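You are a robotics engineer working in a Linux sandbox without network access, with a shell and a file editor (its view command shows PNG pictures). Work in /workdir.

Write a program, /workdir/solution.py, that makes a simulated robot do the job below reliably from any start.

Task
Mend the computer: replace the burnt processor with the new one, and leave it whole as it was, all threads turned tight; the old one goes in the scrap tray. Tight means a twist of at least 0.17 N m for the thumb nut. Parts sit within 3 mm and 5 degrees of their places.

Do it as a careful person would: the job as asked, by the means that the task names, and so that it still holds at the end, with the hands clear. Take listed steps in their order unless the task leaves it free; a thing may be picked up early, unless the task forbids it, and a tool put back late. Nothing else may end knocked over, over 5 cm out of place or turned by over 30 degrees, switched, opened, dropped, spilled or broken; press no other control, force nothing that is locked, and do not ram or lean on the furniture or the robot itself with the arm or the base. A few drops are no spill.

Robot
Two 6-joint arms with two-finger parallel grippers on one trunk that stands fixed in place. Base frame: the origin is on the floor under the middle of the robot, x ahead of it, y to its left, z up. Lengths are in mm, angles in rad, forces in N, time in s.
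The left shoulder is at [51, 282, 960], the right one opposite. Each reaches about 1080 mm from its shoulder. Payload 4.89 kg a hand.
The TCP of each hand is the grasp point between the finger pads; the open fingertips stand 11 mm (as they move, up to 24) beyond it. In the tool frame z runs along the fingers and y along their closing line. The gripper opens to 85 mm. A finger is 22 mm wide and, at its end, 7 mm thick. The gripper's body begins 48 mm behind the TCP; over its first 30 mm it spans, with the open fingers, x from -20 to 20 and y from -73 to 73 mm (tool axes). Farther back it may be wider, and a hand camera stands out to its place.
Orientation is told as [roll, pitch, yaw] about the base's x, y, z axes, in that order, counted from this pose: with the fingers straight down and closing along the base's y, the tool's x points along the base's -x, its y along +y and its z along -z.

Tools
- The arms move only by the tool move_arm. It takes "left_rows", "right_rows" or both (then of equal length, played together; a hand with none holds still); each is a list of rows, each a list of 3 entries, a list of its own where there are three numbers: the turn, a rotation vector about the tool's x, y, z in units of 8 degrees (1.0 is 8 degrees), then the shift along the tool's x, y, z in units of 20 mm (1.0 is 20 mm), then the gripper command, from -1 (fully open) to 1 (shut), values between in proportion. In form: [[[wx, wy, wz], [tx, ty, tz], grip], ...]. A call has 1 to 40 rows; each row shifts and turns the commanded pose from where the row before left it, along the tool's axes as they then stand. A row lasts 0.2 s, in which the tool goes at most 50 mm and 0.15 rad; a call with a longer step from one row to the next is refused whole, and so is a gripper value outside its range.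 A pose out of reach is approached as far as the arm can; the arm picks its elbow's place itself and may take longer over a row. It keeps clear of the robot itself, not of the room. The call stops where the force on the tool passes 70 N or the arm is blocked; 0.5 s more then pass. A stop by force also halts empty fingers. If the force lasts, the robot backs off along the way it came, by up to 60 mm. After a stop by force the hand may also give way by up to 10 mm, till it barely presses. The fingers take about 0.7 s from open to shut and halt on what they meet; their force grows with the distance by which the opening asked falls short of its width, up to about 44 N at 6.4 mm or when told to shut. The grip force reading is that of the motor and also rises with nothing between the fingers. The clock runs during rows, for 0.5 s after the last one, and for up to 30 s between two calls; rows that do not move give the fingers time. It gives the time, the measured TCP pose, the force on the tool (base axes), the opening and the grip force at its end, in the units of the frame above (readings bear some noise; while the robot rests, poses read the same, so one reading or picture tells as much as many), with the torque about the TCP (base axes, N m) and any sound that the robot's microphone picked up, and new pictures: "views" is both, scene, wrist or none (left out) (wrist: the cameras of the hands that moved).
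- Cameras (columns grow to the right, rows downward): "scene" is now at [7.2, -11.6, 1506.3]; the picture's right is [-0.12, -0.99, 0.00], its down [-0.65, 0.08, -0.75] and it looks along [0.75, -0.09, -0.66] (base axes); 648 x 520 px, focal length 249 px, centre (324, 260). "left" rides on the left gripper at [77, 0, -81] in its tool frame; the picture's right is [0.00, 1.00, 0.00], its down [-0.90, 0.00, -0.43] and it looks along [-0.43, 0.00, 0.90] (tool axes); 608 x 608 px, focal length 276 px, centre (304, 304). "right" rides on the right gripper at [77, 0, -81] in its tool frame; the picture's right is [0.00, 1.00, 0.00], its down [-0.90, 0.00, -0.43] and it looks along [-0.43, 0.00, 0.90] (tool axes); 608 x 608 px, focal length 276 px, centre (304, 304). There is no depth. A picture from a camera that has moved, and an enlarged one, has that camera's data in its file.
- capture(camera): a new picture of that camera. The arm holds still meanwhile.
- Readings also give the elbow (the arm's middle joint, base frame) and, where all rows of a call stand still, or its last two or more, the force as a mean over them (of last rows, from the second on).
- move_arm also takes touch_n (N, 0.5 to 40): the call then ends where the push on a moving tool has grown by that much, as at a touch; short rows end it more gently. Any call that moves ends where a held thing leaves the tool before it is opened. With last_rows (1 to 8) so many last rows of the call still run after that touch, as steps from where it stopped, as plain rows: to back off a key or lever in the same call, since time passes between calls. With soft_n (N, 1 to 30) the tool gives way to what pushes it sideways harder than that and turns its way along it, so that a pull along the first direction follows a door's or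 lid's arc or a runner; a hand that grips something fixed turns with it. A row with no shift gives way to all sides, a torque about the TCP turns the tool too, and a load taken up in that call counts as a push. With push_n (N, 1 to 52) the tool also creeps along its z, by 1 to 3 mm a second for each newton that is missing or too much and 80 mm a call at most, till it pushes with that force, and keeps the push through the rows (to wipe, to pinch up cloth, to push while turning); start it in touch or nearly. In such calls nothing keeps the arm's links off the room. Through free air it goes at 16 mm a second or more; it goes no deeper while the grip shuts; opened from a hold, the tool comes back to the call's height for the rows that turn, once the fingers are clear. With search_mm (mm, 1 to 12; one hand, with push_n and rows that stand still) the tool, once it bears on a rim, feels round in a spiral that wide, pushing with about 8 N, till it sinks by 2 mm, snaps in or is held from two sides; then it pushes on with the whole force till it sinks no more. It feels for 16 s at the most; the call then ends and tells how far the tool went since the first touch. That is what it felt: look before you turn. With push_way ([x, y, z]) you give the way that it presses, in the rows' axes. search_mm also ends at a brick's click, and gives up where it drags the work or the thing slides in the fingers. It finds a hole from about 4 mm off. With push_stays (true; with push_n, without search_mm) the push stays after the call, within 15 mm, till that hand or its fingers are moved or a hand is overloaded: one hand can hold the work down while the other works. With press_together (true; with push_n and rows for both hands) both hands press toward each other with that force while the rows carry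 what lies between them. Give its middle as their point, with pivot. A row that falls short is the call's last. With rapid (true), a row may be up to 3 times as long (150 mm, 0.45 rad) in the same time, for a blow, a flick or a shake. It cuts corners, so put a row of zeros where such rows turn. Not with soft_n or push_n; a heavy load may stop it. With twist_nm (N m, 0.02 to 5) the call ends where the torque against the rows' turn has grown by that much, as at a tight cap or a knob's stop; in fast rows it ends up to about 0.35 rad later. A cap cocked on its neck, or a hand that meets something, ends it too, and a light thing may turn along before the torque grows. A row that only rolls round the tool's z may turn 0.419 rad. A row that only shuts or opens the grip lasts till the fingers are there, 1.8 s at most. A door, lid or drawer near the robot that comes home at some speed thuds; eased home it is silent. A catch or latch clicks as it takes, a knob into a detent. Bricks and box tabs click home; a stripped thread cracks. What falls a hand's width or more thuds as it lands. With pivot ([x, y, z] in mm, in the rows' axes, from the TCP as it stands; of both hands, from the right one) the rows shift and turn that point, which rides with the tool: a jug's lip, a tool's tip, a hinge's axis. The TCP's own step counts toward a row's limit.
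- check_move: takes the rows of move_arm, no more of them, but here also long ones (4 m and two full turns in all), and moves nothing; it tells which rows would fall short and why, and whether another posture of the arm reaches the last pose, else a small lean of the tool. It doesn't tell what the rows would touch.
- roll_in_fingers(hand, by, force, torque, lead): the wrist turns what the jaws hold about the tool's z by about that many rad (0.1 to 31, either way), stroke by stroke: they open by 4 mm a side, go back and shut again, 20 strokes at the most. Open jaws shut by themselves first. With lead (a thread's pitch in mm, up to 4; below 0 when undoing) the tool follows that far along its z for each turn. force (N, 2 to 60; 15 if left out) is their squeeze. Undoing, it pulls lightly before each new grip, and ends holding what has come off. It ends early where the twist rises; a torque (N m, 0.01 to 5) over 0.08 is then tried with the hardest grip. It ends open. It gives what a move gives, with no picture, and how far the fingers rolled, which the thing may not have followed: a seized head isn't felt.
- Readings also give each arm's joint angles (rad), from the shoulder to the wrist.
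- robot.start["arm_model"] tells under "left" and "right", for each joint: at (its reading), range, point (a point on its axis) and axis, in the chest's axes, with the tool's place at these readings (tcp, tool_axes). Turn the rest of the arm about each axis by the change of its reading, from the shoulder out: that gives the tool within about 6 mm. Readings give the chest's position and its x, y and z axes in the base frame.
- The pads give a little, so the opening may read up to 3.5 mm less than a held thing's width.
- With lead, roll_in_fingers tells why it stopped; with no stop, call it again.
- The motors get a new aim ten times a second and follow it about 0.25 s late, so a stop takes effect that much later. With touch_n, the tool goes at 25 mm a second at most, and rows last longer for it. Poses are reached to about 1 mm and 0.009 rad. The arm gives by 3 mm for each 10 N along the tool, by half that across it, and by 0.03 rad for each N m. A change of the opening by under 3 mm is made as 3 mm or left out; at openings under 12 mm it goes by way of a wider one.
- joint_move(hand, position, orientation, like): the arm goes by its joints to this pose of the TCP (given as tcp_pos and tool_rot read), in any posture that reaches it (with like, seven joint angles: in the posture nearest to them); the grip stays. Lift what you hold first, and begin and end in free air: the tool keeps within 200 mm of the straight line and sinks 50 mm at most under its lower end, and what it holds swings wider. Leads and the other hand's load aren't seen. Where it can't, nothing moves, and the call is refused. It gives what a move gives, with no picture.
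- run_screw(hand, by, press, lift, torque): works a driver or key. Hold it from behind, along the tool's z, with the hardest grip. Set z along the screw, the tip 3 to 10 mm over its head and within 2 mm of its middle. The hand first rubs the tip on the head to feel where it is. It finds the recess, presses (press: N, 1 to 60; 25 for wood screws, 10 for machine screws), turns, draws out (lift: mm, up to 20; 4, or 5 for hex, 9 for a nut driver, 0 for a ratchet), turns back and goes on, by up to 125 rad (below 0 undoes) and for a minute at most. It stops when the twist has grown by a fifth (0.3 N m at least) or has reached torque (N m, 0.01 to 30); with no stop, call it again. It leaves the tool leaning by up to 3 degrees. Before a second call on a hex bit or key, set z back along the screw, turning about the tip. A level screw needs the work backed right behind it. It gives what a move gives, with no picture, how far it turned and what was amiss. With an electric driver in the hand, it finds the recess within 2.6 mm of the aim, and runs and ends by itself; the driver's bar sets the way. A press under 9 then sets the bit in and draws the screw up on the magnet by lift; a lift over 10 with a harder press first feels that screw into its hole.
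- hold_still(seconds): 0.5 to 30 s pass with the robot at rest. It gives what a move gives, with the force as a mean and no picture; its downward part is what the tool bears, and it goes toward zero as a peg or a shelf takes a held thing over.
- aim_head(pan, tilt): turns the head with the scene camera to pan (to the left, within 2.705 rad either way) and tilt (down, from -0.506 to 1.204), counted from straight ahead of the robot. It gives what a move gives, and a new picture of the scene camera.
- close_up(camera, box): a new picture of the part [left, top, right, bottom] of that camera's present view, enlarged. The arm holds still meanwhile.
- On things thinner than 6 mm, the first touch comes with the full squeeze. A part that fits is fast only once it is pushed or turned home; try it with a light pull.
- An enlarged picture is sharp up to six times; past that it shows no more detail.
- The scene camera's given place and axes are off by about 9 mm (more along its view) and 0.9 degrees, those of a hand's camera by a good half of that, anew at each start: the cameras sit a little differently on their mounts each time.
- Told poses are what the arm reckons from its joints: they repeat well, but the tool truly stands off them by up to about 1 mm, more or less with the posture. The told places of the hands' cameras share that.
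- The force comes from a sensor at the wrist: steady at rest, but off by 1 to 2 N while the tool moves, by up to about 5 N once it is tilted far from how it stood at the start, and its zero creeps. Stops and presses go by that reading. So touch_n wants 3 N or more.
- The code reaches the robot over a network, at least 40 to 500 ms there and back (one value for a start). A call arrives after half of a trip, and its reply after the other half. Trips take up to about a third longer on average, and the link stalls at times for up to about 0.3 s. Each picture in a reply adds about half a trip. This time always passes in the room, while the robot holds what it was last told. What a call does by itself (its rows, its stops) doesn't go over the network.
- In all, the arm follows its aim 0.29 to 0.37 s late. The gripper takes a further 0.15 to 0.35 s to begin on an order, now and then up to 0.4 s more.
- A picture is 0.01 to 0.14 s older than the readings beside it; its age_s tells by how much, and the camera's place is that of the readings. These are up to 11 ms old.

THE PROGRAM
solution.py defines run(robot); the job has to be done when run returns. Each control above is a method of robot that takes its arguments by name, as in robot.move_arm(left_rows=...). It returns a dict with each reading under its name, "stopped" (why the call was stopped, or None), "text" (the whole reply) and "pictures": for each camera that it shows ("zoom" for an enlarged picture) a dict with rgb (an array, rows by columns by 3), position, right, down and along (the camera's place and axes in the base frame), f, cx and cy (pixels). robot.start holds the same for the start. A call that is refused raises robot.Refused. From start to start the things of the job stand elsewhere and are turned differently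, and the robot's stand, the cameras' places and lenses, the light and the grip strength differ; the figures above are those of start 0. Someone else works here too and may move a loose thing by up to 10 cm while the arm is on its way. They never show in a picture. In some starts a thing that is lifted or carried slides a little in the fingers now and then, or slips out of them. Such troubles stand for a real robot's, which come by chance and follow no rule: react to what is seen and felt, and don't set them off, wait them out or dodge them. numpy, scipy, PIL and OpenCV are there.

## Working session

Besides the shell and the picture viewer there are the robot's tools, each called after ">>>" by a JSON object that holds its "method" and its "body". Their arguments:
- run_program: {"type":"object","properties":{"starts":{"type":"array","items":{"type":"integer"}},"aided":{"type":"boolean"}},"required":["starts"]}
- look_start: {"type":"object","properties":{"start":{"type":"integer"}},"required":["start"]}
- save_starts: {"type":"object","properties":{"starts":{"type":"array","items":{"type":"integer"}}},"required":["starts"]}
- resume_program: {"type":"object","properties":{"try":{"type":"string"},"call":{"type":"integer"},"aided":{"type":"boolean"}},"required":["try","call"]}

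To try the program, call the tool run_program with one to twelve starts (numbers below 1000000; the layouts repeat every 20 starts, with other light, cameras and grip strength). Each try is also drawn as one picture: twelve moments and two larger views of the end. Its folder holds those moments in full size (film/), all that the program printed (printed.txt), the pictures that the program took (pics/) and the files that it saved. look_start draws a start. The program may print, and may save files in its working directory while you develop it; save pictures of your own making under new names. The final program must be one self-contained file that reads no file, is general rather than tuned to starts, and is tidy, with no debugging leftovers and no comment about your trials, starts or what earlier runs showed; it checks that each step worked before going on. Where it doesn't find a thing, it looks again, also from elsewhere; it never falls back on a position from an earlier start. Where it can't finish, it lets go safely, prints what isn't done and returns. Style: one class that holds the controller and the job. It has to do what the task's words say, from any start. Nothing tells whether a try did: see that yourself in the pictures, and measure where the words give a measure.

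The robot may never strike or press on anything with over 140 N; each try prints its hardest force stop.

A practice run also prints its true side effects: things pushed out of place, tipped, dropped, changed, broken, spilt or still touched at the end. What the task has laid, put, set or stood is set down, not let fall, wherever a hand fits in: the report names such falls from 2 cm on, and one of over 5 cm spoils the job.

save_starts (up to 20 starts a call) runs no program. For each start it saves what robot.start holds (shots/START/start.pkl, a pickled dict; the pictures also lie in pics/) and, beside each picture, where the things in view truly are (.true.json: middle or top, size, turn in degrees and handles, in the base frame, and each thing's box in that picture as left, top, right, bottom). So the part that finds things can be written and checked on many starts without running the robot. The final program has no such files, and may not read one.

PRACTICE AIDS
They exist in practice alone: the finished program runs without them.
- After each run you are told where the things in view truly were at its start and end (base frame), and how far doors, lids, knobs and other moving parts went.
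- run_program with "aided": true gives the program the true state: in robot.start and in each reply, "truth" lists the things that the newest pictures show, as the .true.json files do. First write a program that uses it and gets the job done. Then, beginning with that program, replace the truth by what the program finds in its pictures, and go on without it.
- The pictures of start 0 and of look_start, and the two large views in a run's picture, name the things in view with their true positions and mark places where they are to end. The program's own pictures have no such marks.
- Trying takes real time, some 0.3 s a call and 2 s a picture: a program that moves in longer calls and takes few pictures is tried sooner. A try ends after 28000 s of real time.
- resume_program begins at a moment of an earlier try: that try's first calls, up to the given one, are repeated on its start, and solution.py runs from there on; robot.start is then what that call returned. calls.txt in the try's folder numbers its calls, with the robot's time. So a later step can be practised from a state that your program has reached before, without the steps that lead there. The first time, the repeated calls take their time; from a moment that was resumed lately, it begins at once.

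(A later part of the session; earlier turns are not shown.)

```bash
cd /workdir && sed -n 830,1210p dev/main.py; cat dev/hook.py; cat dev/mk.sh
```

```text
        return [(0, self.seat @ thing.home @ flat(yaw=yaw)) for yaw in yaws]

    def is_seated(self, thing, tolerance=1.0):
        """Whether the thing was last seen in its place in the computer; tolerance is for its height."""
        if thing.home is None:
            return False
        pose = inv(self.seat @ thing.home) @ thing.pose
        return (norm(pose[:2, 3]) < 2.0 and (thing.kind is NUT or abs(yaw_of(pose)) < 0.05)
                and abs(carried(pose, self.underside(thing.kind))[:, 2]).max() < tolerance)

    def is_on_stud(self, thing):
        return thing.kind is NUT and self.is_seated(thing, NUT.entry - 2)

    def grip(self, thing, hand, grasp, winding=None):
        """Close the fingers on the thing after a last look at it; gives whether they have it."""
        kind = thing.kind
        width = 2 * kind.size[0]

        def grasping():
            pose = thing.pose @ grasp
            return pose if winding is None else self.wound(hand, pose, winding)

        self.use(hand)
        self.opening[hand] = width + 11
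        hover = kind.size[2] - kind.tip + 10
        if not self.travel(raised(grasping(), hover + 4)):
            return False
        self.settle(raised(grasping(), hover))
        if not self.confirm(thing, self.close_up(kind, thing.pose, 6)):
            return False
        self.line(raised(grasping(), hover - 3))
        if self.lower(grasping()) > 2.0:
            return False
        self.fingers(0)
        if not width - 4 < self.gap() < width + 2:
            self.fingers(width + 11)
            return False
        self.hold = inv(self.where()) @ thing.pose
        self.hold[1, 3] = 0
        self.load, thing.view = thing, None
        return True

    def let_go(self):
        self.load.pose = self.where() @ self.hold
        self.load = None

    def release(self):
        width = 2 * self.load.kind.size[0]
        self.let_go()
        self.fingers(width + 10)

    def pick(self, thing, hand, grasp):
        """Take the thing up, off its thread or out of its guides; gives whether it is held."""
        threaded = self.is_on_stud(thing)
        if not self.grip(thing, hand, grasp, -WRIST_RANGE if threaded else None):
            return False
        stop = threaded and not self.unscrew()
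        if not stop:
            guided = self.is_on_board(thing.pose)
            height = max(thing.kind.level + thing.kind.entry - thing.pose[2, 3], 0) * guided + 6
            stop = self.line(raised(self.aimed(), height), 4, touch_n=18)
        if stop and self.load:
            self.release()
        return self.load is not None

    def check_hold(self):
        """See how the load sits in the fingers now; gives whether it could be made out."""
        kind, hand = self.load.kind, self.where()
        before = hand @ self.hold
        view = self.close_up(kind, before, 10)
        pad = flat((0, 0, 6 - self.fingertips(self.gap())))
        slid = [hand @ pad @ frame((0, 0, drop), (0, pitch, 0)) @ inv(pad) @ self.hold
                for drop in np.arange(-12, 3, 2.0) for pitch in np.arange(-0.6, 0.61, 0.06)]
        starts = [before] + [pose for _, pose in self.match(view, kind, slid, 12, 0.6)[:3]]
        fits = [self.fit([view], kind, pose, ALL_AXES) for pose in starts]
        pose, support = max(fits, key=lambda pair: pair[1])
        if fits[0][1] > support - 0.08:
            pose, support = fits[0]
        change = inv(before) @ pose
        if abs(carried(change, self.underside(kind))[:, 2]).max() < 1.6:
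            pose, support = self.fit([view], kind, before @ flat((*change[:2, 3], 0), yaw_of(change)))
        if support > 0.5:
            self.hold = inv(hand) @ pose
        return support > 0.5

    def hover(self, goal, height):
        """Bring the load over a goal and see how it is held; gives whether it is still there."""
        for _ in range(3):
            before = self.hold
            if not self.travel(raised(goal, height + 4) @ inv(before)):
                return False
            self.settle(raised(goal, height) @ inv(before))
            if self.load is None or not self.check_hold():
                return False
            if abs(twist_of(inv(before) @ self.hold) * (1, 1, 1, 40, 40, 40)).max() < 2:
                break
        return True

    def touch_down(self, goal):
        """Lower the load till it bears; gives how far over the goal that is."""
        pose = goal @ inv(self.hold)
        self.line(raised(pose, self.aimed()[2, 3] - pose[2, 3] - 2.5))
        return self.lower(raised(pose, -4), 7.0 if self.load is self.cooler else 4.5) - 4

    def put_aside(self):
        """Set the load down on a free place of the mat."""
        thing = self.load
        goals = self.free_places(thing)
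        for _ in range(3):
            choice = self.best_goal(self.hand, self.hold, goals)
            if choice is None:
                break
            goal = choice[1]
            self.hover(goal, 14)
            if self.load is None:
                return False
            left = self.touch_down(goal)
            if self.load is None:
                return False
            if left < 5:
                self.release()
                return True
            goals = [option for option in goals if norm((option[1] - goal)[:2, 3]) > 40]
        raise RuntimeError('there is no free place for the %s' % thing.name)

    def insert(self):
        """Lower the load into its place in the computer; gives whether it got there."""
        thing = self.load
        kind = thing.kind
        goal = self.seat @ thing.home
        if kind is NUT:
            goal = self.wound(self.hand, goal @ inv(self.hold), WRIST_RANGE) @ self.hold
        depth = 7.5 if kind is NUT else 3.0 if kind is CHIP else 1.6
        for shift in ((0, 0), (0, 0), (1, 0), (0, 1), (-1, 0), (0, -1)):
            if not self.hover(goal, kind.entry + 7):
                return False
            hand = inv(self.hold)
            narrow = kind in (NUT, CHIP)
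            if norm(lean_of(hand)) > (0.08 if narrow else 0.3) or (narrow and abs(self.hold[0, 3]) > 1.5):
                return False
            left = self.touch_down(flat((*shift, 0)) @ goal)
            if self.load is None:
                return False
            if -2.5 < left < depth:
                return True
            self.line(raised(self.aimed(), kind.entry + 7 - left), 4, touch_n=18)
            if self.load is None:
                return False
        return False

    # ---------------------------------------------------------------- threads

    def comes_free(self):
        """Pull lightly at the nut in the fingers; gives whether it follows."""
        start = self.aimed()
        stop = self.line(raised(start, 5), 1.3, touch_n=6)
        if stop:
            self.line(start)
        return not stop

    def regrip(self, winding, rise):
        nut, hold = self.load, self.hold
        self.release()
        self.line(raised(self.aimed(), rise))
        self.wind(winding)
        self.fingers(0)
        self.load, self.hold = nut, flat((0, 0, hold[2, 3]))
        if self.gap() < 2 * NUT.size[0] - 4:
            self.let_go()

    def unscrew(self):
        """Turn the nut in the fingers off its stud, stroke by stroke; gives whether it came off."""
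        for _ in range(12):
            self.wind(WRIST_RANGE)
            if self.load is None:
                break
            if (self.where() @ self.hold)[2, 3] > NUT.level + 3.5 and self.comes_free():
                return True
            if self.load:
                self.regrip(-WRIST_RANGE, PITCH * WRIST_RANGE / np.pi)
            if self.load is None:
                break
        return False

    def run_down(self):
        """Turn the nut in the fingers down its stud till it bears, and let go of it."""
        engaged = False
        for _ in range(12):
            if not engaged:
                self.line(raised(self.aimed(), -1.2))
            if self.wind(-WRIST_RANGE, twist_nm=0.1) or self.load is None:
                break
            if not engaged and self.comes_free():
                self.wind(WRIST_RANGE)
                self.lower(raised(self.aimed(), -8))
            elif self.load:
                self.regrip(WRIST_RANGE, -PITCH * WRIST_RANGE / np.pi * engaged)
                engaged = True
            if self.load is None:
                break
        if self.load:
            self.release()

    def twist_tight(self):
        """Turn the nut in the fingers on in small steps; gives the highest twist that it bore."""
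        nut = self.load
        self.release()
        self.state = self.robot.hold_still(seconds=0.5)
        zero = self.state[self.hand + '_wrist_torque'][2]
        self.fingers(0)
        highest = 0.0
        for _ in range(70):
            self.roll(-0.06)
            twist = self.state[self.hand + '_wrist_torque'][2] - zero
            highest = max(highest, twist)
            if twist >= TWIST or twist < highest - 0.09:
                break
        self.fingers(2 * nut.kind.size[0] + 10)
        return highest

    # ---------------------------------------------------------------- the job

    def survey(self):
        for hand in SIDES:
            self.hand = hand
            self.withdraw()
        self.base = dict.fromkeys(SIDES, inv(self.find_mat()))
        for hand in ('right', 'left'):
            self.calibrate(hand)
        self.locate(self.board)
        self.seat = self.board.pose
        for thing, y in zip(self.things[2:], (0, 0, 0, 0, 0, STUD, -STUD)):
            thing.home = flat((0, y, thing.kind.level))
            if thing is not self.new:
                thing.pose = self.seat @ thing.home
        self.locate(self.new)
        self.locate(self.tray)

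    def measure_seat(self):
        """Take the socket's place from two close views; gives whether it was made out."""
        socket = SimpleNamespace(name='socket', kind=SOCKET, pose=None, view=None)
        if not (self.inspect(socket, self.seat) and self.inspect(socket, socket.pose, 0)):
            return False
        quarters, clarity = self.yellow_corner(socket.view, socket.pose, [(-31, 32, 16), (-30, 33, 16), (-32, 31, 16)])
        if quarters != 0 or clarity < 0.04:
            return False
        self.seat = flat((*socket.pose[:2, 3], 0), yaw_of(socket.pose))
        return True

    def follow_board(self):
        """Look whether the mainboard still lies where it did, and take the seat along if not."""
        before = self.board.pose
        self.locate(self.board)
        motion = self.board.pose @ inv(before)
        if norm((motion @ self.seat - self.seat)[:2, 3]) > 1.0 or abs(yaw_of(motion)) > 0.015:
            for thing in self.things[2:]:
                if thing.pose is not None and self.is_seated(thing, 60):
                    thing.pose = motion @ thing.pose
            self.seat = motion @ self.seat
        else:
            self.board.pose = before

    def shift_aside(self, thing):
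        plan = self.plan(thing, self.free_places(thing))
        if plan is None:
            raise RuntimeError('the %s is out of reach' % thing.name)
        return self.pick(thing, *plan) and self.put_aside()

    def take_off(self, thing):
        for attempt in range(TRIES):
            if attempt % 3 == 2:
                self.follow_board()
            self.locate(thing)
            if not self.is_on_board(thing.pose, thing.kind.size[1]) or self.shift_aside(thing):
                return
        raise RuntimeError('the %s could not be taken off' % thing.name)

    def scrap(self):
        chip = self.burnt
        for _ in range(TRIES):
            self.locate(chip)
            if not self.is_on_board(chip.pose):
                self.locate(self.tray)
            place = carried(inv(self.tray.pose), chip.pose[:3, 3])
            if (abs(place[:2]) < TRAY.size[:2] - 15).all() and place[2] < TRAY_FLOOR + 6:
                return
            plan = self.plan(chip, self.tray_places())
            if plan is None:
                self.shift_aside(chip)
            elif self.pick(chip, *plan):
                self.into_tray()
        raise RuntimeError('the burnt processor could not be put in the tray')

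    def into_tray(self):
        for _ in range(3):
            self.locate(self.tray)
            choice = self.load and self.best_goal(self.hand, self.hold, self.tray_places())
            if not choice:
                break
            self.hover(choice[1], TRAY.size[2] + 8)
            if self.load and self.confirm(self.tray, self.close_up(TRAY, self.tray.pose, 6)):
                if self.touch_down(choice[1]) < 10 and self.load:
                    self.release()
                    return
        if self.load:
            self.put_aside()

    def fit_in(self, thing):
        resumed = False
        for attempt in range(TRIES + 1):
            if attempt % 3 == 2:
                self.follow_board()
            self.locate(thing)
            if self.is_seated(thing):
                return
            plan = self.plan(thing, self.seat_places(thing), square=True)
            if plan and self.is_on_stud(thing) and not resumed:
                resumed = self.grip(thing, *plan, WRIST_RANGE)
                if resumed:
                    self.run_down()
            elif plan is None or norm(lean_of(thing.pose)) > 0.1:
                self.shift_aside(thing)
            elif self.pick(thing, *plan):
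                if self.insert():
                    self.run_down() if thing.kind is NUT else self.release()
                    thing.view = self.close_up(thing.kind, thing.pose, 6)
                elif self.load:
                    self.put_aside()
        raise RuntimeError('the %s could not be put in its place' % thing.name)

    def tighten(self, nut):
        for _ in range(TRIES // 2):
            if not self.is_seated(nut):
                self.fit_in(nut)
            plan = self.plan(nut, self.seat_places(nut), square=True)
            if plan and nut.view and self.grip(nut, *plan, 2.2) and self.twist_tight() > 1.25 * TIGHT:
                return
            self.locate(nut)
        raise RuntimeError('the %s could not be turned tight' % nut.name)

    def fit_processor(self):
        if not self.measure_seat():
            self.follow_board()
            if not self.measure_seat():
                raise RuntimeError('the socket and its yellow mark could not be made out')
        self.fit_in(self.new)

    def clear(self):
        """Set down what is still held, and take the hand away."""
        try:
            if self.load:
                self.put_aside()
        except (RuntimeError, self.robot.Refused):
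            if self.load:
                self.lower(raised(self.aimed(), -(self.where() @ self.hold)[2, 3] - 12))
            if self.load:
                self.release()
        self.withdraw()

    def run(self):
        stack = [self.cooler, self.fan, self.bar] + self.nuts
        steps = ([('find the computer, the new processor and the tray', self.survey, ())]
                 + [('take off the ' + thing.name, self.take_off, (thing,)) for thing in stack[::-1]]
                 + [('scrap the burnt processor', self.scrap, ()),
                    ('fit the new processor', self.fit_processor, ())]
                 + [('put back the ' + thing.name, self.fit_in, (thing,)) for thing in stack]
                 + [('tighten the ' + nut.name, self.tighten, (nut,)) for nut in self.nuts])
        try:
            while steps:
                _, action, arguments = steps[0]
                action(*arguments)
                print('Done:', steps.pop(0)[0])
        except (RuntimeError, self.robot.Refused) as trouble:
            print('Stopped, as %s.' % trouble)
            print('Not done:', '; '.join(step[0] for step in steps))
        self.clear()


def run(robot):
    Job(robot).run()


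# ---- development wrapper
import builtins, json as _json, time as _time, traceback as _tb
_log = open('log.txt', 'w'); _views = open('views.jsonl', 'w'); _S = SimpleNamespace(n=0, depth=0, truth=[], org=None, t=0, w0=_time.time())
def print(*a):
    builtins.print(' ' * _S.depth + '##', *a, file=_log, flush=True)
    if not str(a[0]).startswith('Done'): builtins.print(*a)
def _w(*a): builtins.print(' ' * _S.depth + ' '.join(map(str, a)), file=_log, flush=True)
def _f(x):
    if isinstance(x, np.ndarray) and x.shape == (4, 4):
        l = np.degrees(lean_of(x)); return '[%.1f %.1f %.1f y%.1f l%.1f,%.1f]' % (*x[:3, 3], np.degrees(yaw_of(x)), l[0], l[1])
    if isinstance(x, SimpleNamespace): return getattr(x, 'name', 'v%s' % getattr(x, 'n', ''))
    if isinstance(x, (float, np.floating)): return '%.2f' % x
    if isinstance(x, (tuple, list)): return '(' + ','.join(map(_f, x)) + ')' if len(x) < 5 else '(..%d)' % len(x)
    if isinstance(x, np.ndarray): return str(np.round(x, 1).tolist())
    return str(x)
_TN = {'mainboard': 'mainboard', 'scrap tray': 'scrap tray', 'new processor': 'new proc', 'burnt processor': 'burnt', 'cooler': 'copper', 'fan': 'fan', 'clamp bar': 'bar', 'first nut': 'nut', 'second nut': 'nut'}
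def _tr(thing, pose=None):
    pose = thing.pose if pose is None else pose
    c = [t for t in _S.truth if _TN.get(thing.name, '??') in t['name'] and 'centre' in t]
    if not c or _S.org is None or pose is None: return ''
    t = min(c, key=lambda t: norm(np.array(t['centre']) - _S.org - pose[:3, 3]))
    return 'TRUE[%.1f %.1f %.0f..%.0f y%.0f t%s]' % (*(np.array(t['centre']) - _S.org)[:2], *(np.array(t['foot_top_z']) - 749), t['yaw'] + 90, t['tilt'])
class _Proxy:
    def __init__(s, r):
        s._r = r; s.start = r.start; s.Refused = r.Refused
        for t in r.start.get('truth', []):
            if 'work board' in t['name']: _S.org = np.array([t['centre'][0] + 0.4, t['centre'][1], 749])
    def __getattr__(s, name):
        def call(**k):
            _S.n += 1
            r = getattr(s._r, name)(**k)
            if r.get('pictures'): _S.truth = r.get('truth') or []
            _S.t = r.get('t', _S.t)
            if name == 'move_arm':
                h = 'left' if 'left_rows' in k else 'right'
                _w('.%d t%.0f %s n%d %s p%s r%s F%s Tz%s o%s %s' % (_S.n, _S.t, h[0], len(k[h + '_rows']), {a: b for a, b in k.items() if 'rows' not in a} or '', r[h + '_tcp_pos'], r[h + '_tool_rot'], r[h + '_ft_force'], r[h + '_wrist_torque'][2], r[h + '_opening'], (r['stopped'] or '')[11:90]))
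                for x in r['text'].split('\n'):
                    if not x.startswith(('left_', 'right_', 't:', 'chest', 'head pan', 'stopped', 'stops so', 'truth')) and 'joints allow' not in x: _w('!! ' + x[:200])
            return r
        return call
def _wrap(name):
    f = getattr(Job, name)
    def g(self, *a, **k):
        quiet = name in ('refine', 'has_colours', 'plan', 'yellow_corner', 'fix_on_grid', 'capture', 'close_up', 'check_hold', 'confirm', 'find_mat', 'lower')
        if not quiet: _w('>', name, *map(_f, a))
        _S.depth += 1
        try: r = f(self, *a, **k)
        finally: _S.depth -= 1
        extra = ''
        if name in ('capture', 'close_up'):
            r.n = _S.n
            _views.write(_json.dumps(dict(n=_S.n, what=name, hand=self.hand, kind=a[0].name if a else None, guess=a[1].tolist() if a else None, pose=r.pose.tolist(), f=r.f, centre=r.centre.tolist(), where=self.where().tolist(), load=self.load and self.load.name, truth=_S.truth, org=None if _S.org is None else _S.org.tolist(), caller=_tb.extract_stack()[-2].name)) + '\n'); _views.flush()
        if name in ('inspect', 'confirm'): extra = _f(a[0].pose) + _tr(a[0])
        if name == 'check_hold' and self.load: extra = 'hold ' + _f(self.hold) + ' at ' + _f(self.where() @ self.hold) + _tr(self.load, self.where() @ self.hold)
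        if name == 'grip' and r: extra = 'hold ' + _f(self.hold)
        if name == 'calibrate': extra = 'base ' + _f(self.base[a[0]]) + ' mount ' + _f(self.mount[a[0]][:3, 3])
        if name == 'fix_on_grid': extra = _f(twist_of(inv(self.where() @ self.mount[self.hand]) @ a[0].pose) * (1, 1, 1, 200, 200, 200))
        if name == 'refine': extra = _f([v for v in a[0]])
        if name == 'lower': extra = 'at ' + _f(self.where()) + ' goal ' + _f(a[0])
        if name == 'measure_seat': extra = _f(self.seat)
        if name == 'has_colours' and r: return r
        _w('<', name, _f(r), extra)
        return r
    setattr(Job, name, g)
for _n in 'find_mat calibrate fix_on_grid capture close_up refine has_colours yellow_corner inspect confirm scan locate plan grip pick check_hold hover touch_down lower put_aside insert unscrew run_down twist_tight measure_seat follow_board into_tray'.split():
    if hasattr(Job, _n): _wrap(_n)
def run(robot):
    try: Job(_Proxy(robot)).run()
    except Exception:
        _w(_tb.format_exc()); builtins.print(_tb.format_exc()[-600:])
    _w('END t', _S.t, 'wall', _time.time() - _S.w0)
cat /workdir/dev/main.py /workdir/dev/hook.py > /workdir/solution.py; cd /tmp && python3 -m py_compile /workdir/solution.py && echo built
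```

```bash
cd /workdir && cat dev/rl.py dev/data.py dev/a7.py dev/a9.py dev/dims.py dev/show.py; ls runs; ls dev; ls /tmp/*.pkl
```

```text
import sys,time,json,glob,pickle,os; sys.path.insert(0,'/workdir/dev')
import numpy as np, cv2
from PIL import Image
import main as M
from types import SimpleNamespace as NS
from numpy.linalg import inv,norm
np.set_printoptions(suppress=True,linewidth=200)
J=M.Job.__new__(M.Job)
KIND={k.name:k for k in(M.NUT,M.BAR,M.FAN,M.COOLER,M.CHIP,M.TRAY,M.SOCKET,M.BOARD)}
def recs(run): 
    out=[json.loads(l) for l in open(f'/workdir/runs/{run}/views.jsonl')]
    fs=sorted(glob.glob(f'/workdir/runs/{run}/pics/*.png'),key=lambda f:int(os.path.basename(f).split('_')[0]))[-len(out):]
    for r,f in zip(out,fs): r['run']=run; r['file']=f
    return out
def pfile(r): return r['file']
def view(r):
    return NS(rgb=np.array(Image.open(pfile(r)).convert('RGB'),np.float32),pose=np.array(r['pose']),f=r['f'],centre=np.array(r['centre']),n=r['n'],r=r)
def rec(run,n): return [r for r in recs(run) if r['n']==n][0]
def tw(p): l=np.degrees(M.lean_of(p)); return np.round(np.r_[p[:3,3],l[:2],np.degrees(M.yaw_of(p))],2)
def draw(v,k,pose):
    im=np.ascontiguousarray(v.rgb.astype(np.uint8)); t=J.trace(v,k,pose,0.6); m=J.misses(t,pose)
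    for u in J.pixels(v,M.carried(pose,J.outline(v,k,pose)[0])): cv2.circle(im,tuple(np.round((u-.5)*16).astype(int).tolist()),16,(255,0,255),-1,cv2.LINE_AA,4)
    for u in t.spots[abs(m)<.35]: cv2.circle(im,tuple(np.round((u-.5)*16).astype(int).tolist()),20,(0,255,255),-1,cv2.LINE_AA,4)
    return im
def sheet(ims,cols=4,w=470,labels=None):
    ims=[cv2.resize(np.asarray(i,np.uint8),(w,w),interpolation=cv2.INTER_AREA) for i in ims]
    for i,l in zip(ims,labels or []): cv2.putText(i,str(l),(4,16),0,0.5,(255,255,0),1,cv2.LINE_AA)
    cols=min(cols,len(ims))
    while len(ims)%cols: ims.append(0*ims[0])
    Image.fromarray(np.vstack([np.hstack(ims[i:i+cols]) for i in range(0,len(ims),cols)])).save('/tmp/m.png')
exec(open('/workdir/dev/rl.py').read())
import re
from scipy.spatial.transform import Rotation as Rot
from scipy.optimize import least_squares
def calib(s,first=None):
    s=s[:first]; m0=inv(s[0][1])@s[0][2]; b0=M.flat(-s[0][4])
    def parts(c): return M.frame(c[:3],c[3:6]/200)@b0, m0@M.frame(c[6:9],c[9:]/200)
    def err(c):
        B,Mo=parts(c); e=[]
        for x in s:
            d=M.flat((0,0,-200))@inv(x[3])@B@x[1]@Mo@M.flat((0,0,200))
            e.append(M.twist_of(d)*(1,1,1,150,150,150))
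        return np.ravel(e)
    return parts(least_squares(err,np.zeros(12),loss='soft_l1',f_scale=0.3).x)
def load(run,first=None):
    log=open(f'/workdir/runs/{run}/log.txt').read()
    mv={int(m[1]):(m[2],json.loads(m[3]),json.loads(m[4])) for m in re.finditer(r'\.(\d+) t\d+ (\w) n\d+ .*?p(\[.*?\]) r(\[.*?\])',log)}
    S=pickle.load(open(f'/tmp/cal_{run}.pkl','rb')); K={h:calib(S[h],first) for h in S}
    out=recs(run)
    for r in out:
        h,p,rot=mv[max(n for n in mv if n<r['n'])]; H=M.frame(p,Rot.from_euler('xyz',rot).as_rotvec())
        r['old']=r['pose']; r['where']=K[h][0]@H; r['pose']=r['where']@K[h][1]
    return out
exec(open('/workdir/dev/rl.py').read())
import re
from scipy.spatial.transform import Rotation as Rot
from scipy.optimize import least_squares
ORG={'0':(815.4,-120,749),'1':(815.4,-70,749),'4':(865.4,30,749),'5':(815.4,80,749)}
for run in sys.argv[1:]:
    log=open(f'runs/{run}/log.txt').read()
    mv={int(m[1]):(m[2],json.loads(m[3]),json.loads(m[4]),m[0][:28]) for m in re.finditer(r'\.(\d+) t\d+ (\w) n\d+ .*?p(\[.*?\]) r(\[.*?\])',log)}
    S={'l':[],'r':[]}
    for r in recs(run):
        if r['what']!='capture': continue
        j=json.load(open(pfile(r).replace('.png','.json')))
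        k=max(n for n in mv if n<r['n']); h,p,rot,txt=mv[k]
        H=M.frame(p,Rot.from_euler('xyz',rot).as_rotvec()); C=M.frame(j['position'],Rot.from_matrix(np.c_[j['right'],j['down'],j['along']]).as_rotvec())
        v=view(r)
        if J.fix_on_grid(v): S[h].append((r['n'],H,C,v.pose,np.array(r['org'] or ORG[run[-1]])))
    pickle.dump(S,open(f'/tmp/cal_{run}.pkl','wb'))
    for h in S:
        s=S[h]; nom=inv(s[0][1])@s[0][2]
        for name,idx,m0 in (('tcp',1,nom),('cam',2,np.eye(4))):
            b0=M.flat(-s[0][4])
            def err(c,full=False):
                B=M.frame(c[:3],c[3:6]/200)@b0; Mo=m0@M.frame(c[6:9],c[9:]/200)
                e=[]
                for x in s:
                    P=B@x[idx]@Mo
                    # error of the point seen on the mat / at 150 mm
                    pt=M.carried(x[3],(0,0,170)); e.append(np.r_[M.carried(P,(0,0,170))-pt, M.twist_of(inv(x[3])@P)[3:]*100])
                return np.array(e) if full else np.array(e).ravel()
            c=least_squares(err,np.zeros(12),loss='soft_l1',f_scale=0.3).x
            e=err(c,True)
            print(run,h,name,len(s),'base',c[:6].round(2),'mount',c[6:].round(1),'rms',np.sqrt((e**2).mean(0)).round(2),'max',abs(e).max(0).round(1))
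exec(open('/workdir/dev/data.py').read())
exec(open('/workdir/dev/dims.py').read())
RUNS=('011_start0','011_start1','011_start4','011_start5')
G={}
for run in RUNS:
    R={r['n']:r for r in load(run)}
    log=open(f'runs/{run}/log.txt').read()
    for m in re.finditer(r'< refine \(\[(\S+) (\S+) (\S+) y(\S+) l\S+\],(\S+)\) \(v(\d+),v(\d+)\)',log):
        x,y,z,yaw,s=map(float,m.groups()[:5]); a,b=R[int(m[6])],R[int(m[7])]
        if s<0.6 or a['kind']!=b['kind'] or a['hand']!=b['hand']: continue
        G.setdefault(a['kind'],[]).append((run,a,b,M.flat((x,y,z),np.radians(yaw))))
pickle.dump(G,open('/tmp/G.pkl','wb'))
for k,g in G.items():
    print(k,len(g))
    kind=KIND[k]
    for run,a,b,p in g:
        vs=[view(a),view(b)]
        lv=min((0,4,8,getattr(kind,'level',0)) if k=='chip' else (0,getattr(kind,'level',0)),key=lambda l:abs(l-p[2,3]))
        p=M.raised(p,lv-p[2,3])
        q,s=J.fit(vs,kind,p,(0,1,2,5)); f,sf=J.fit(vs,kind,q,M.ALL_AXES); z1=[J.fit([v],kind,q,(0,1,2,5))[0][2,3]-lv for v in vs]
        print('  ',run[4:],a['n'],b['n'],a['caller'][:4],b['caller'][:4],'lv',lv,'xy',q[:2,3].round(1),'dz %.1f s %.2f | free dz %.1f tilt %.1f s %.2f | single dz'%(q[2,3]-lv,s,f[2,3]-lv,np.degrees(norm(M.lean_of(f))),sf),np.round(z1,1))
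from itertools import product
def mk(name,p):
    if name=='nut': e=M.ring(p['R'],p['z'],p['side'])+M.ring(p['r'],p['z'])
    if name=='bar': e=M.oblong(p['hx'],p['hy'],6,p['side'])+M.ring(p['r'],6,at=(0,42))+M.ring(p['r'],6,at=(0,-42))
    if name=='fan': e=M.oblong(p['h'],p['h'],12,p['side'])+M.ring(p['R'],12)+M.ring(p['hub'],p['zh'])+sum((M.ring(p['r'],12,at=at) for at in product((-p['a'],p['a']),repeat=2)),[])
    if name=='cooler': e=sum((M.ring(p['R'],38.2,at=(0,s*42))+M.ring(p['r'],38.2,at=(0,s*42))+M.edge((s,0),p['ox'],(-19,19),p['z'])+M.edge((0,s),p['o'],(-19,19),p['z']) for s in(-1,1)),[])
    if name=='chip': e=M.oblong(p['h'],p['h'],p['z'],p['side'])+M.oblong(p['l'],p['l'],p['lz'])
    if name=='socket': e=sum((M.edge((0,s),p['hy'],(-24,24),p['h'])+M.edge((s,0),p['hx'],(13,24),p['h'])+M.edge((s,0),p['hx'],(-24,-13),p['h'])+M.ring(p['r'],p['z'],at=(0,s*42))+M.ring(p['rs'],p['zs'],at=(0,s*42)) for s in(-1,1)),[])
    return np.array(e,float)
def tune(kind,p,groups,free=(0,1,2,5)):
    import copy
    keys=list(p); x0=np.array([p[k] for k in keys]); k=copy.copy(kind)
    poses=[g[1] for g in groups]; x=x0.copy(); n0=len(mk(kind.name,p))
    for it,reach in enumerate((2,1.5,1,.6,.6,.6)):
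        k.edges=mk(kind.name,dict(zip(keys,x))); base=k.edges.copy(); D=[]
        for i in range(len(x)):
            y=x.copy(); y[i]+=1e-4; e=mk(kind.name,dict(zip(keys,y)))
            D.append((e-base)/1e-4 if e.shape==base.shape else 0*base)
        D=np.array(D); tr=[]
        for gi,g in enumerate(groups):
            for v in g[0]:
                t=J.trace(v,k,poses[gi],reach)
                dxy=np.linalg.norm(t.points[:,None,:2]-base[None,:,:2],axis=2); idx=dxy.argmin(1)
                foot=abs(t.points[:,2]-base[idx,2])>0.01
                d=D[:,idx,:3].copy(); d[:,foot,2]-=D[:,idx,5][:,foot]
                tr.append((gi,t,d))
        fr=[g[2] if len(g)>2 else free for g in groups]; off=np.cumsum([len(x)]+[len(f) for f in fr])
        def P(z,gi):
            c=np.zeros(6); c[list(fr[gi])]=z[off[gi]:off[gi+1]]; return poses[gi]@M.frame(c[:3],c[3:]*.02)
        def res(z):
            Ps=[P(z,i) for i in range(len(groups))]
            return np.concatenate([((J.pixels(t.view,M.carried(Ps[gi],t.points+np.tensordot(z[:len(x)],d,1)))-t.spots)*t.across).sum(1) for gi,t,d in tr]+[.05*z])
        z=least_squares(res,np.zeros(off[-1]),loss='cauchy',f_scale=reach/4,max_nfev=12).x
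        poses=[P(z,i) for i in range(len(groups))]; x=x+z[:len(x)]
    k.edges=mk(kind.name,dict(zip(keys,x)))
    print(kind.name,dict(zip(keys,np.round(x,2).tolist())),'mad %.3f'%np.median(abs(res(z))))
    return k,poses
exec(open('/workdir/dev/rl.py').read())
run=sys.argv[1]; ns=[int(a) for a in sys.argv[2:]]
fs=[rec(run,n)['file'] for n in ns]
sheet([np.array(Image.open(f).convert('RGB')) for f in fs],4 if len(ns)>3 else 3,400 if len(ns)>3 else 560,ns)
002_start0
003_start0
004_start0
005_start0
006_start0
007_start0
007_start10
007_start15
007_start28
008_start0
009_start0
010_start0
011_start0
011_start1
011_start4
011_start5
012_start0
012_start5
013_start5
a1.py
a2.py
a3.py
a4.py
a5.py
a6.py
a7.py
a8.py
a9.py
common.py
data.py
dims.py
e1.py
e10.py
e2.py
e3.py
e4.py
e5.py
e6.py
e7.py
e8.py
e9.py
hook.py
lib.py
librun.py
main.py
mk.sh
mont.py
off.py
rl.py
show.py
t1.py
t2.py
t3.py
/tmp/G.pkl
/tmp/cal_011_start0.pkl
/tmp/cal_011_start1.pkl
/tmp/cal_011_start4.pkl
/tmp/cal_011_start5.pkl
/tmp/pnp.pkl
```

View /workdir/start0/pics/000_scene.png

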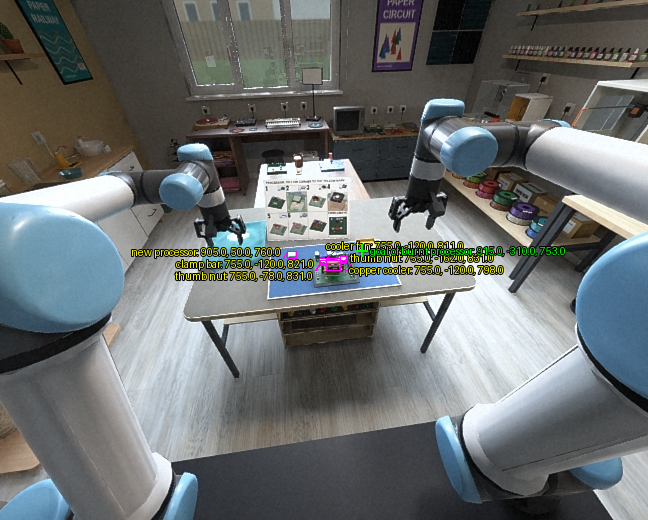

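```bash
cd /workdir && ls runs/011_start5 | head; ls runs/011_start5/film; grep -v '^ *\.[0-9]' runs/011_start5/log.txt | cut -c1-190 | head -150
```

```text
calls.txt
film
film.png
log.txt
pics
printed.txt
solution.py
views.jsonl
00_0s.png
01_40s.png
02_83s.png
03_126s.png
04_183s.png
05_268s.png
06_333s.png
07_462s.png
08_638s.png
09_787s.png
10_924s.png
11_1081s.png
< find_mat [819.5 87.5 749.3 y-0.2 l0.0,0.0] 
> calibrate right
 < capture v6 
 < capture v8 
 < fix_on_grid True [3.5, 0.8, -2.6, -0.8, -0.9, 1.0]
 < capture v10 
 < fix_on_grid True [-4.7, -1.9, -0.3, -1.0, 0.0, 0.0]
 < capture v12 
 < fix_on_grid True [-0.2, -0.0, -0.1, 0.0, 0.1, 0.1]
 < capture v14 
 < fix_on_grid True [-0.4, -1.1, -0.8, -0.1, 0.3, -0.4]
 < capture v16 
 < fix_on_grid True [0.0, -0.5, 0.3, 0.1, 0.1, -0.3]
 < capture v18 
 < fix_on_grid True [-0.3, 0.0, -0.1, 0.0, 0.1, -0.3]
< calibrate None base [-814.4 -81.8 -749.3 y0.2 l0.0,-0.0] mount [-80.4, -2.0, 82.7]
> calibrate left
 < capture v21 
 < capture v23 
 < fix_on_grid True [0.7, -6.7, 12.1, 0.2, 1.8, 1.5]
 < capture v25 
 < fix_on_grid True [8.4, 1.5, 1.0, 1.1, 1.2, 0.7]
 < capture v27 
 < fix_on_grid True [0.4, -0.3, 0.3, 0.2, -0.4, 0.0]
 < capture v29 
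 < fix_on_grid True [-0.1, 4.4, 4.4, -0.7, 1.1, 0.1]
 < capture v31 
 < fix_on_grid True [-0.3, -0.4, 0.3, -0.0, 0.1, -0.1]
 < capture v33 
 < fix_on_grid True [-0.3, 0.2, -0.1, 0.0, 0.2, 0.1]
< calibrate None base [-816.2 -75.0 -749.4 y-0.2 l0.1,0.0] mount [-68.2, 2.6, 68.4]
> locate mainboard
 > scan mainboard v8 [0.0 0.0 0.0 y0.0 l0.0,0.0]
  > inspect mainboard [-60.1 -0.1 0.8 y0.3 l0.0,0.0]
   < close_up v35 
   < refine ([-61.0 0.5 0.0 y-0.0 l0.0,0.0],0.90) (v35)
  < inspect True [-61.0 0.5 0.0 y-0.0 l0.0,0.0]
 < scan True 
< locate None 
> locate new processor
 > scan new processor v8 [0.0 0.0 0.0 y0.0 l0.0,0.0]
  > inspect new processor [-169.2 -132.3 33.2 y-0.2 l0.0,0.0]
   < close_up v37 
   < refine ([-177.6 -120.5 37.1 y-0.0 l0.2,-9.5],0.49) (v37)
   < refine ([-177.6 -122.4 37.1 y-0.1 l0.3,-9.5],0.49) (v37)
   < refine ([-177.6 -122.3 37.1 y-0.1 l0.3,-9.5],0.49) (v37)
   < refine ([-177.5 -133.4 38.5 y-0.0 l0.4,-13.0],0.50) (v37)
   < refine ([-182.0 -114.8 9.7 y-0.1 l-0.0,-5.7],0.45) (v37)
   < refine ([-182.0 -121.9 9.8 y-0.2 l1.3,-5.0],0.38) (v37)
   < refine ([-182.0 -125.6 9.7 y0.1 l-0.2,-5.5],0.39) (v37)
   < refine ([-182.0 -124.3 9.7 y0.0 l0.4,-5.4],0.39) (v37)
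  < inspect False None
  > inspect new processor [-125.6 -137.4 78.8 y-0.2 l0.0,0.0]
   < close_up v39 
   < refine ([-128.8 -128.5 84.3 y0.0 l0.1,6.8],0.46) (v39)
   < refine ([-128.8 -128.5 84.3 y0.0 l0.1,6.8],0.46) (v39)
   < refine ([-128.8 -128.5 84.3 y0.0 l0.0,6.8],0.46) (v39)
   < refine ([-128.8 -128.5 84.3 y0.0 l0.1,6.8],0.46) (v39)
   < refine ([-127.2 -129.0 94.9 y0.0 l0.1,3.5],0.44) (v39)
   < refine ([-129.0 -128.2 83.0 y-0.4 l5.9,7.3],0.46) (v39)
   < refine ([-129.2 -128.3 81.9 y0.0 l0.1,7.6],0.46) (v39)
  < inspect False None
 < scan False 
 > scan new processor v10 [0.0 0.0 0.0 y0.0 l0.0,0.0]
  > inspect new processor [7.6 -65.1 45.5 y-1.8 l0.0,0.0]
   < close_up v41 
   < refine ([14.1 -56.0 42.3 y-9.6 l9.0,5.2],0.43) (v41)
   < refine ([13.5 -56.6 42.5 y-1.4 l-7.1,-8.3],0.53) (v41)
   < refine ([13.5 -56.3 40.5 y-0.1 l5.2,-4.7],0.60) (v41)
   < refine ([14.0 -56.1 43.5 y-9.6 l7.2,7.6],0.44) (v41)
   < refine ([15.5 -53.8 24.8 y-2.8 l5.3,-6.7],0.48) (v41)
   < refine ([15.6 -54.9 23.2 y-4.3 l-5.0,0.6],0.37) (v41)
   < refine ([15.1 -55.9 30.5 y0.1 l3.2,3.7],0.52) (v41)
   < refine ([16.0 -54.0 25.2 y-0.6 l2.2,-8.4],0.52) (v41)
   < yellow_corner (2,0.03) 
  < inspect False None
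 < scan False 
 > scan new processor v12 [0.0 0.0 0.0 y0.0 l0.0,0.0]
 < scan False 
 > scan new processor v14 [0.0 0.0 0.0 y0.0 l0.0,0.0]
  < has_colours False 
  < has_colours False 
  > inspect new processor [-139.5 -137.2 42.8 y-0.1 l0.0,0.0]
   < close_up v43 
   < refine ([-137.0 -131.5 47.8 y-0.4 l-13.3,10.7],0.49) (v43)
   < refine ([-137.3 -133.8 44.5 y0.1 l3.7,11.4],0.41) (v43)
   < refine ([-134.5 -138.7 76.9 y0.9 l-20.3,3.3],0.55) (v43)
   < refine ([-131.9 -134.2 56.4 y-0.2 l3.9,-4.4],0.59) (v43)
   < refine ([-134.0 -140.4 82.0 y0.2 l-5.6,2.0],0.47) (v43)
   < refine ([-135.0 -137.8 71.0 y-0.1 l-2.5,5.0],0.49) (v43)
   < refine ([-131.9 -134.1 56.3 y-0.2 l4.3,-4.5],0.59) (v43)
   < yellow_corner (3,0.03) 
  < inspect False None
  > inspect new processor [74.6 -221.5 -6.2 y-13.7 l0.0,0.0]
   < close_up v46 
   < refine ([74.4 -227.8 -8.2 y-0.0 l1.9,-1.4],0.44) (v46)
   < refine ([74.4 -227.8 -8.2 y-0.0 l1.9,-1.4],0.44) (v46)
   < refine ([83.1 -208.8 61.9 y-1.4 l6.0,-14.9],0.57) (v46)
   < has_colours False 
   < refine ([85.5 -215.3 35.9 y0.1 l4.3,-1.6],0.47) (v46)
   < refine ([82.8 -209.3 57.8 y0.9 l8.8,-5.3],0.49) (v46)
   < refine ([85.5 -215.3 35.9 y0.1 l4.3,-1.6],0.47) (v46)
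  < inspect False None
  > inspect new processor [62.3 -219.0 1.3 y-8.1 l0.0,0.0]
   < close_up v48 
   < refine ([77.2 -224.8 0.3 y0.6 l2.3,-6.0],0.44) (v48)
  < inspect False None
 < scan False 
 > scan new processor v16 [0.0 0.0 0.0 y0.0 l0.0,0.0]
  < has_colours False 
  > inspect new processor [16.1 -52.0 16.5 y0.5 l0.0,0.0]
   < close_up v50 
   < refine ([17.6 -50.8 22.9 y0.2 l1.1,-2.3],0.50) (v50)
   < refine ([33.2 -52.0 -4.9 y0.4 l0.8,13.4],0.44) (v50)
   < refine ([34.0 -52.1 -13.6 y0.8 l4.6,-1.7],0.52) (v50)
   < refine ([32.7 -51.9 -4.2 y0.6 l1.9,8.5],0.44) (v50)
   < refine ([33.4 -51.8 -8.1 y-1.6 l-6.9,8.1],0.41) (v50)
  < inspect False None
 < scan False 
 > scan new processor v18 [0.0 0.0 0.0 y0.0 l0.0,0.0]
  < has_colours False 
 < scan False 
 > scan new processor v23 [0.0 0.0 0.0 y0.0 l0.0,0.0]
  < has_colours False 
  > inspect new processor [14.7 -11.7 -2.6 y5.4 l0.0,0.0]
   < close_up v52 
   < refine ([7.0 -9.4 48.2 y-2.4 l-4.6,8.5],0.41) (v52)
   < refine ([8.5 -7.4 40.2 y-1.5 l9.8,4.8],0.33) (v52)
   < refine ([14.9 -10.5 21.4 y0.3 l3.0,5.1],0.44) (v52)
   < refine ([8.8 -7.8 41.1 y0.6 l4.3,3.0],0.42) (v52)
  < inspect False None
 < scan False 
 > scan new processor v25 [0.0 0.0 0.0 y0.0 l0.0,0.0]
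  > inspect new processor [89.3 169.3 9.7 y-1.8 l0.0,0.0]
   < close_up v55 
   < refine ([90.4 169.6 7.4 y0.1 l0.0,0.0],1.00) (v55)
   < yellow_corner (0,0.58) 
  < inspect True [90.4 169.6 7.4 y0.1 l0.0,0.0]
 < scan True 
< locate None 
> locate scrap tray
 > scan scrap tray v8 [0.0 0.0 0.0 y0.0 l0.0,0.0]
  < has_colours False 
  > inspect scrap tray [70.0 -188.0 -0.9 y-3.7 l0.0,0.0]
   < close_up v58 
   < refine ([85.0 -190.5 -2.2 y0.2 l-5.1,0.6],0.45) (v58)
   < refine ([82.9 -190.6 -2.2 y0.2 l-5.4,0.6],0.42) (v58)
   < refine ([84.5 -190.6 -2.2 y0.2 l-5.5,0.7],0.44) (v58)
   < refine ([87.4 -189.3 0.0 y0.0 l0.0,0.0],0.58) (v58)
   < refine ([88.4 -186.7 6.1 y0.2 l1.0,0.4],0.48) (v58)
```

```bash
cd /workdir && grep -v '^ *\.[0-9]' runs/011_start5/log.txt | cut -c1-210 | sed -n '150,330p'
```

```text
   < refine ([88.4 -186.7 6.1 y0.2 l1.0,0.4],0.48) (v58)
   < refine ([87.5 -190.3 2.5 y-0.6 l-2.8,-4.3],0.44) (v58)
   < refine ([85.6 -186.9 5.7 y0.1 l0.0,0.0],0.46) (v58)
   < refine ([87.0 -188.0 5.3 y-3.6 l0.0,0.0],0.34) (v58)
  < inspect True [87.4 -189.3 0.0 y0.0 l0.0,0.0]
 < scan True 
< locate None 
## Done: find the computer, the new processor and the tray
> locate second nut
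 > inspect second nut [-61.0 -41.5 74.8 y-0.0 l0.0,0.0]
  < close_up v60 
  < refine ([-59.7 -42.1 74.8 y-0.0 l0.0,0.0],0.83) (v60)
 < inspect True [-59.7 -42.1 74.8 y-0.0 l0.0,0.0]
< locate None 
< plan (right,[0.0 0.0 29.0 y-90.0 l0.0,0.0]) 
> pick second nut right [0.0 0.0 29.0 y-90.0 l0.0,0.0]
 > grip second nut right [0.0 0.0 29.0 y-90.0 l0.0,0.0] -2.80
  < close_up v64 
   < refine ([-59.8 -41.9 74.8 y-0.0 l0.0,0.0],0.66) (v60,v64)
  < confirm True [-59.8 -41.9 74.8 y-0.0 l0.0,0.0]
  < lower 0.12 at [-59.2 -42.0 103.9 y-135.9 l-0.2,0.4] goal [-59.8 -41.9 103.8 y-136.1 l0.0,0.0]
 < grip True hold [0.3 0.0 -29.3 y135.8 l0.1,0.4]
 > unscrew
 < unscrew True 
< pick True 
> put_aside
 > hover [-55.0 -140.0 0.0 y-0.0 l0.0,0.0] 14
   < close_up v109 
  < check_hold True hold [0.4 0.0 -29.3 y0.0 l-0.0,0.0] at [-54.0 -140.1 13.8 y-0.2 l-0.1,0.1]
 < hover True 
 > touch_down [-55.0 -140.0 0.0 y-0.0 l0.0,0.0]
  < lower 3.85 at [-55.3 -140.1 29.1 y-0.2 l-0.1,0.1] goal [-55.4 -140.0 25.3 y-0.0 l0.0,-0.0]
 < touch_down -0.15 
< put_aside True 
## Done: take off the second nut
> locate first nut
 > inspect first nut [-60.9 42.5 74.8 y-0.0 l0.0,0.0]
  < close_up v116 
  < refine ([-60.7 42.3 74.8 y-0.0 l0.0,0.0],0.98) (v116)
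 < inspect True [-60.7 42.3 74.8 y-0.0 l0.0,0.0]
< locate None 
< plan (left,[0.0 0.0 29.0 y-90.0 l0.0,0.0]) 
> pick first nut left [0.0 0.0 29.0 y-90.0 l0.0,0.0]
 > grip first nut left [0.0 0.0 29.0 y-90.0 l0.0,0.0] -2.80
  < close_up v120 
   < refine ([-60.7 42.1 73.7 y-0.0 l0.0,0.0],0.95) (v116,v120)
  < confirm True [-60.7 42.1 73.7 y-0.0 l0.0,0.0]
  < lower 0.10 at [-60.3 42.4 102.8 y-173.7 l-0.2,0.3] goal [-60.7 42.1 102.7 y-173.8 l0.0,0.0]
 < grip True hold [0.3 0.0 -29.2 y173.7 l-0.3,0.3]
 > unscrew
 < unscrew True 
< pick True 
> put_aside
 > hover [-115.0 -140.0 0.0 y-0.0 l0.0,0.0] 14
   < close_up v163 
  < check_hold True hold [0.2 -0.0 -29.2 y-0.0 l0.0,0.0] at [-114.5 -140.0 14.5 y0.0 l0.1,-0.1]
 < hover True 
 > touch_down [-115.0 -140.0 0.0 y-0.0 l0.0,0.0]
  < lower 2.85 at [-115.0 -140.0 28.0 y0.0 l0.1,-0.1] goal [-115.2 -140.0 25.2 y-0.0 l-0.0,-0.0]
 < touch_down -1.15 
< put_aside True 
## Done: take off the first nut
> locate clamp bar
 > inspect clamp bar [-61.0 0.5 68.8 y-0.0 l0.0,0.0]
  < close_up v169 
  < refine ([-60.2 0.8 70.4 y0.1 l-2.3,-1.2],0.88) (v169)
 < inspect True [-60.2 0.8 70.4 y0.1 l-2.3,-1.2]
< locate None 
< plan (left,[0.0 0.0 26.2 y90.0 l0.0,0.0]) 
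> pick clamp bar left [0.0 0.0 26.2 y90.0 l0.0,0.0]
 > grip clamp bar left [0.0 0.0 26.2 y90.0 l0.0,0.0] None
  < close_up v174 
   < refine ([-60.6 0.6 68.8 y0.1 l0.0,0.0],0.88) (v169,v174)
  < confirm True [-60.6 0.6 68.8 y0.1 l0.0,0.0]
  < lower 0.37 at [-60.7 1.1 95.3 y90.1 l0.3,0.2] goal [-60.6 0.6 95.0 y90.1 l0.0,0.0]
 < grip False 
< pick False 
> locate clamp bar
 > inspect clamp bar [-60.6 0.6 68.8 y0.1 l0.0,0.0]
  < close_up v181 
  < refine ([-61.8 0.4 69.5 y0.5 l-1.1,-1.4],0.93) (v181)
   < refine ([-61.1 0.0 68.2 y1.3 l3.1,-2.1],0.63) (v181,v169)
  < confirm True [-61.1 0.0 68.2 y1.3 l3.1,-2.1]
 < inspect True [-61.1 0.0 68.2 y1.3 l3.1,-2.1]
< locate None 
< plan (left,[0.0 0.0 26.2 y90.0 l0.0,0.0]) 
> pick clamp bar left [0.0 0.0 26.2 y90.0 l0.0,0.0]
 > grip clamp bar left [0.0 0.0 26.2 y90.0 l0.0,0.0] None
  < close_up v186 
   < refine ([-62.1 0.2 68.8 y0.5 l0.0,0.0],0.88) (v181,v186)
  < confirm True [-62.1 0.2 68.8 y0.5 l0.0,0.0]
  < lower -0.03 at [-62.9 0.5 94.9 y90.4 l-0.1,0.0] goal [-62.1 0.2 95.0 y90.5 l0.0,0.0]
 < grip True hold [-0.3 0.0 -26.2 y-89.8 l-0.0,-0.1]
< pick True 
> put_aside
 > hover [-55.0 160.0 0.0 y-0.0 l0.0,0.0] 14
   < close_up v196 
  < check_hold True hold [-0.3 -0.1 -26.2 y-89.8 l-0.0,-0.1] at [-55.5 159.0 14.7 y-0.0 l-0.1,-0.1]
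 < hover True 
 > touch_down [-55.0 160.0 0.0 y-0.0 l0.0,0.0]
  < lower 4.55 at [-55.4 159.4 26.8 y89.8 l-0.1,-0.1] goal [-55.1 160.4 22.2 y89.8 l-0.1,0.0]
 < touch_down 0.55 
< put_aside True 
## Done: take off the clamp bar
> locate fan
 > inspect fan [-61.0 0.5 55.6 y-0.0 l0.0,0.0]
  < close_up v202 
  < refine ([-61.0 0.4 55.6 y0.3 l0.0,0.0],1.00) (v202)
 < inspect True [-61.0 0.4 55.6 y0.3 l0.0,0.0]
< locate None 
< plan (left,[0.0 0.0 27.3 y90.0 l0.0,0.0]) 
> pick fan left [0.0 0.0 27.3 y90.0 l0.0,0.0]
 > grip fan left [0.0 0.0 27.3 y90.0 l0.0,0.0] None
  < close_up v207 
   < refine ([-61.1 0.4 55.6 y0.2 l0.0,0.0],0.99) (v202,v207)
  < confirm True [-61.1 0.4 55.6 y0.2 l0.0,0.0]
  < lower -0.39 at [-61.1 0.9 82.5 y89.9 l0.5,0.1] goal [-61.1 0.4 82.9 y90.2 l0.0,0.0]
 < grip True hold [-0.8 0.0 -27.1 y-89.7 l0.1,0.5]
< pick True 
> put_aside
 > hover [-55.0 -200.0 0.0 y-0.0 l0.0,0.0] 14
   < close_up v217 
  < check_hold True hold [-0.5 -0.0 -27.1 y-89.7 l0.1,0.5] at [-55.2 -199.4 14.4 y0.3 l-0.2,0.3]
 < hover True 
 > touch_down [-55.0 -200.0 0.0 y-0.0 l0.0,0.0]
  < lower 3.00 at [-55.3 -200.0 26.1 y89.8 l0.3,0.0] goal [-55.1 -199.7 23.1 y89.7 l0.5,-0.1]
 < touch_down -1.00 
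< put_aside True 
## Done: take off the fan
> locate cooler
 > inspect cooler [-61.0 0.5 30.0 y-0.0 l0.0,0.0]
  < close_up v223 
  < refine ([-61.6 -0.0 30.6 y0.1 l-0.9,1.0],0.81) (v223)
 < inspect True [-61.6 -0.0 30.6 y0.1 l-0.9,1.0]
< locate None 
< plan (left,[0.0 0.0 30.9 y90.0 l0.0,0.0]) 
> pick cooler left [0.0 0.0 30.9 y90.0 l0.0,0.0]
 > grip cooler left [0.0 0.0 30.9 y90.0 l0.0,0.0] None
  < close_up v227 
   < refine ([-62.1 0.7 30.4 y0.2 l0.4,1.7],0.76) (v223,v227)
  < confirm True [-62.1 0.7 30.4 y0.2 l0.4,1.7]
  < lower -0.30 at [-59.9 1.0 61.0 y90.3 l0.3,1.6] goal [-61.2 0.5 61.3 y90.2 l0.4,1.7]
 < grip True hold [-0.1 0.0 -30.7 y-90.1 l-0.1,-0.2]
< pick True 
> put_aside
 > hover [5.0 160.0 0.0 y-0.0 l0.0,0.0] 14
   < close_up v237 
  < check_hold True hold [-0.2 0.2 -30.7 y-90.2 l-0.1,-0.2] at [4.9 159.7 14.4 y-0.4 l0.2,-0.3]
 < hover True 
 > touch_down [5.0 160.0 0.0 y-0.0 l0.0,0.0]
  < lower 4.54 at [5.4 160.6 31.3 y89.8 l0.2,0.0] goal [5.2 160.3 26.7 y90.2 l-0.2,0.1]
 < touch_down 0.54 
< put_aside True 
## Done: take off the cooler
> locate burnt processor
 > inspect burnt processor [-61.0 0.5 24.0 y-0.0 l0.0,0.0]
  < close_up v243 
  < refine ([-61.1 -0.0 24.0 y0.4 l0.0,0.0],0.96) (v243)
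 < inspect True [-61.1 -0.0 24.0 y0.4 l0.0,0.0]
< locate None 
< plan (right,[0.0 0.0 22.2 y90.0 l0.0,0.0]) 
> pick burnt processor right [0.0 0.0 22.2 y90.0 l0.0,0.0]
 > grip burnt processor right [0.0 0.0 22.2 y90.0 l0.0,0.0] None
  < close_up v249 
   < refine ([-61.2 -0.0 24.0 y0.4 l0.0,0.0],0.83) (v243,v249)
  < confirm True [-61.2 -0.0 24.0 y0.4 l0.0,0.0]
  < lower 0.02 at [-61.4 0.0 46.2 y89.9 l-0.0,0.2] goal [-61.2 -0.0 46.2 y90.4 l0.0,0.0]
 < grip True hold [-0.0 0.0 -21.7 y-89.6 l-0.2,-0.0]
< pick True 
> into_tray
 > locate scrap tray
  > inspect scrap tray [87.4 -189.3 0.0 y0.0 l0.0,0.0]
   < close_up v256 
   < refine ([100.2 -189.5 0.0 y-0.0 l0.0,0.0],1.00) (v256)
    < refine ([100.3 -189.4 0.0 y0.0 l0.0,0.0],0.99) (v256,v58)
   < confirm True [100.3 -189.4 0.0 y0.0 l0.0,0.0]
  < inspect True [100.3 -189.4 0.0 y0.0 l0.0,0.0]
 < locate None 
 > hover [100.3 -189.4 6.0 y-90.0 l0.0,-5.7] 30.00
   < close_up v260 
  < check_hold True hold [1.9 0.0 -23.4 y-90.3 l-0.1,-0.1] at [102.1 -189.3 33.6 y-91.0 l0.0,-6.0]
```

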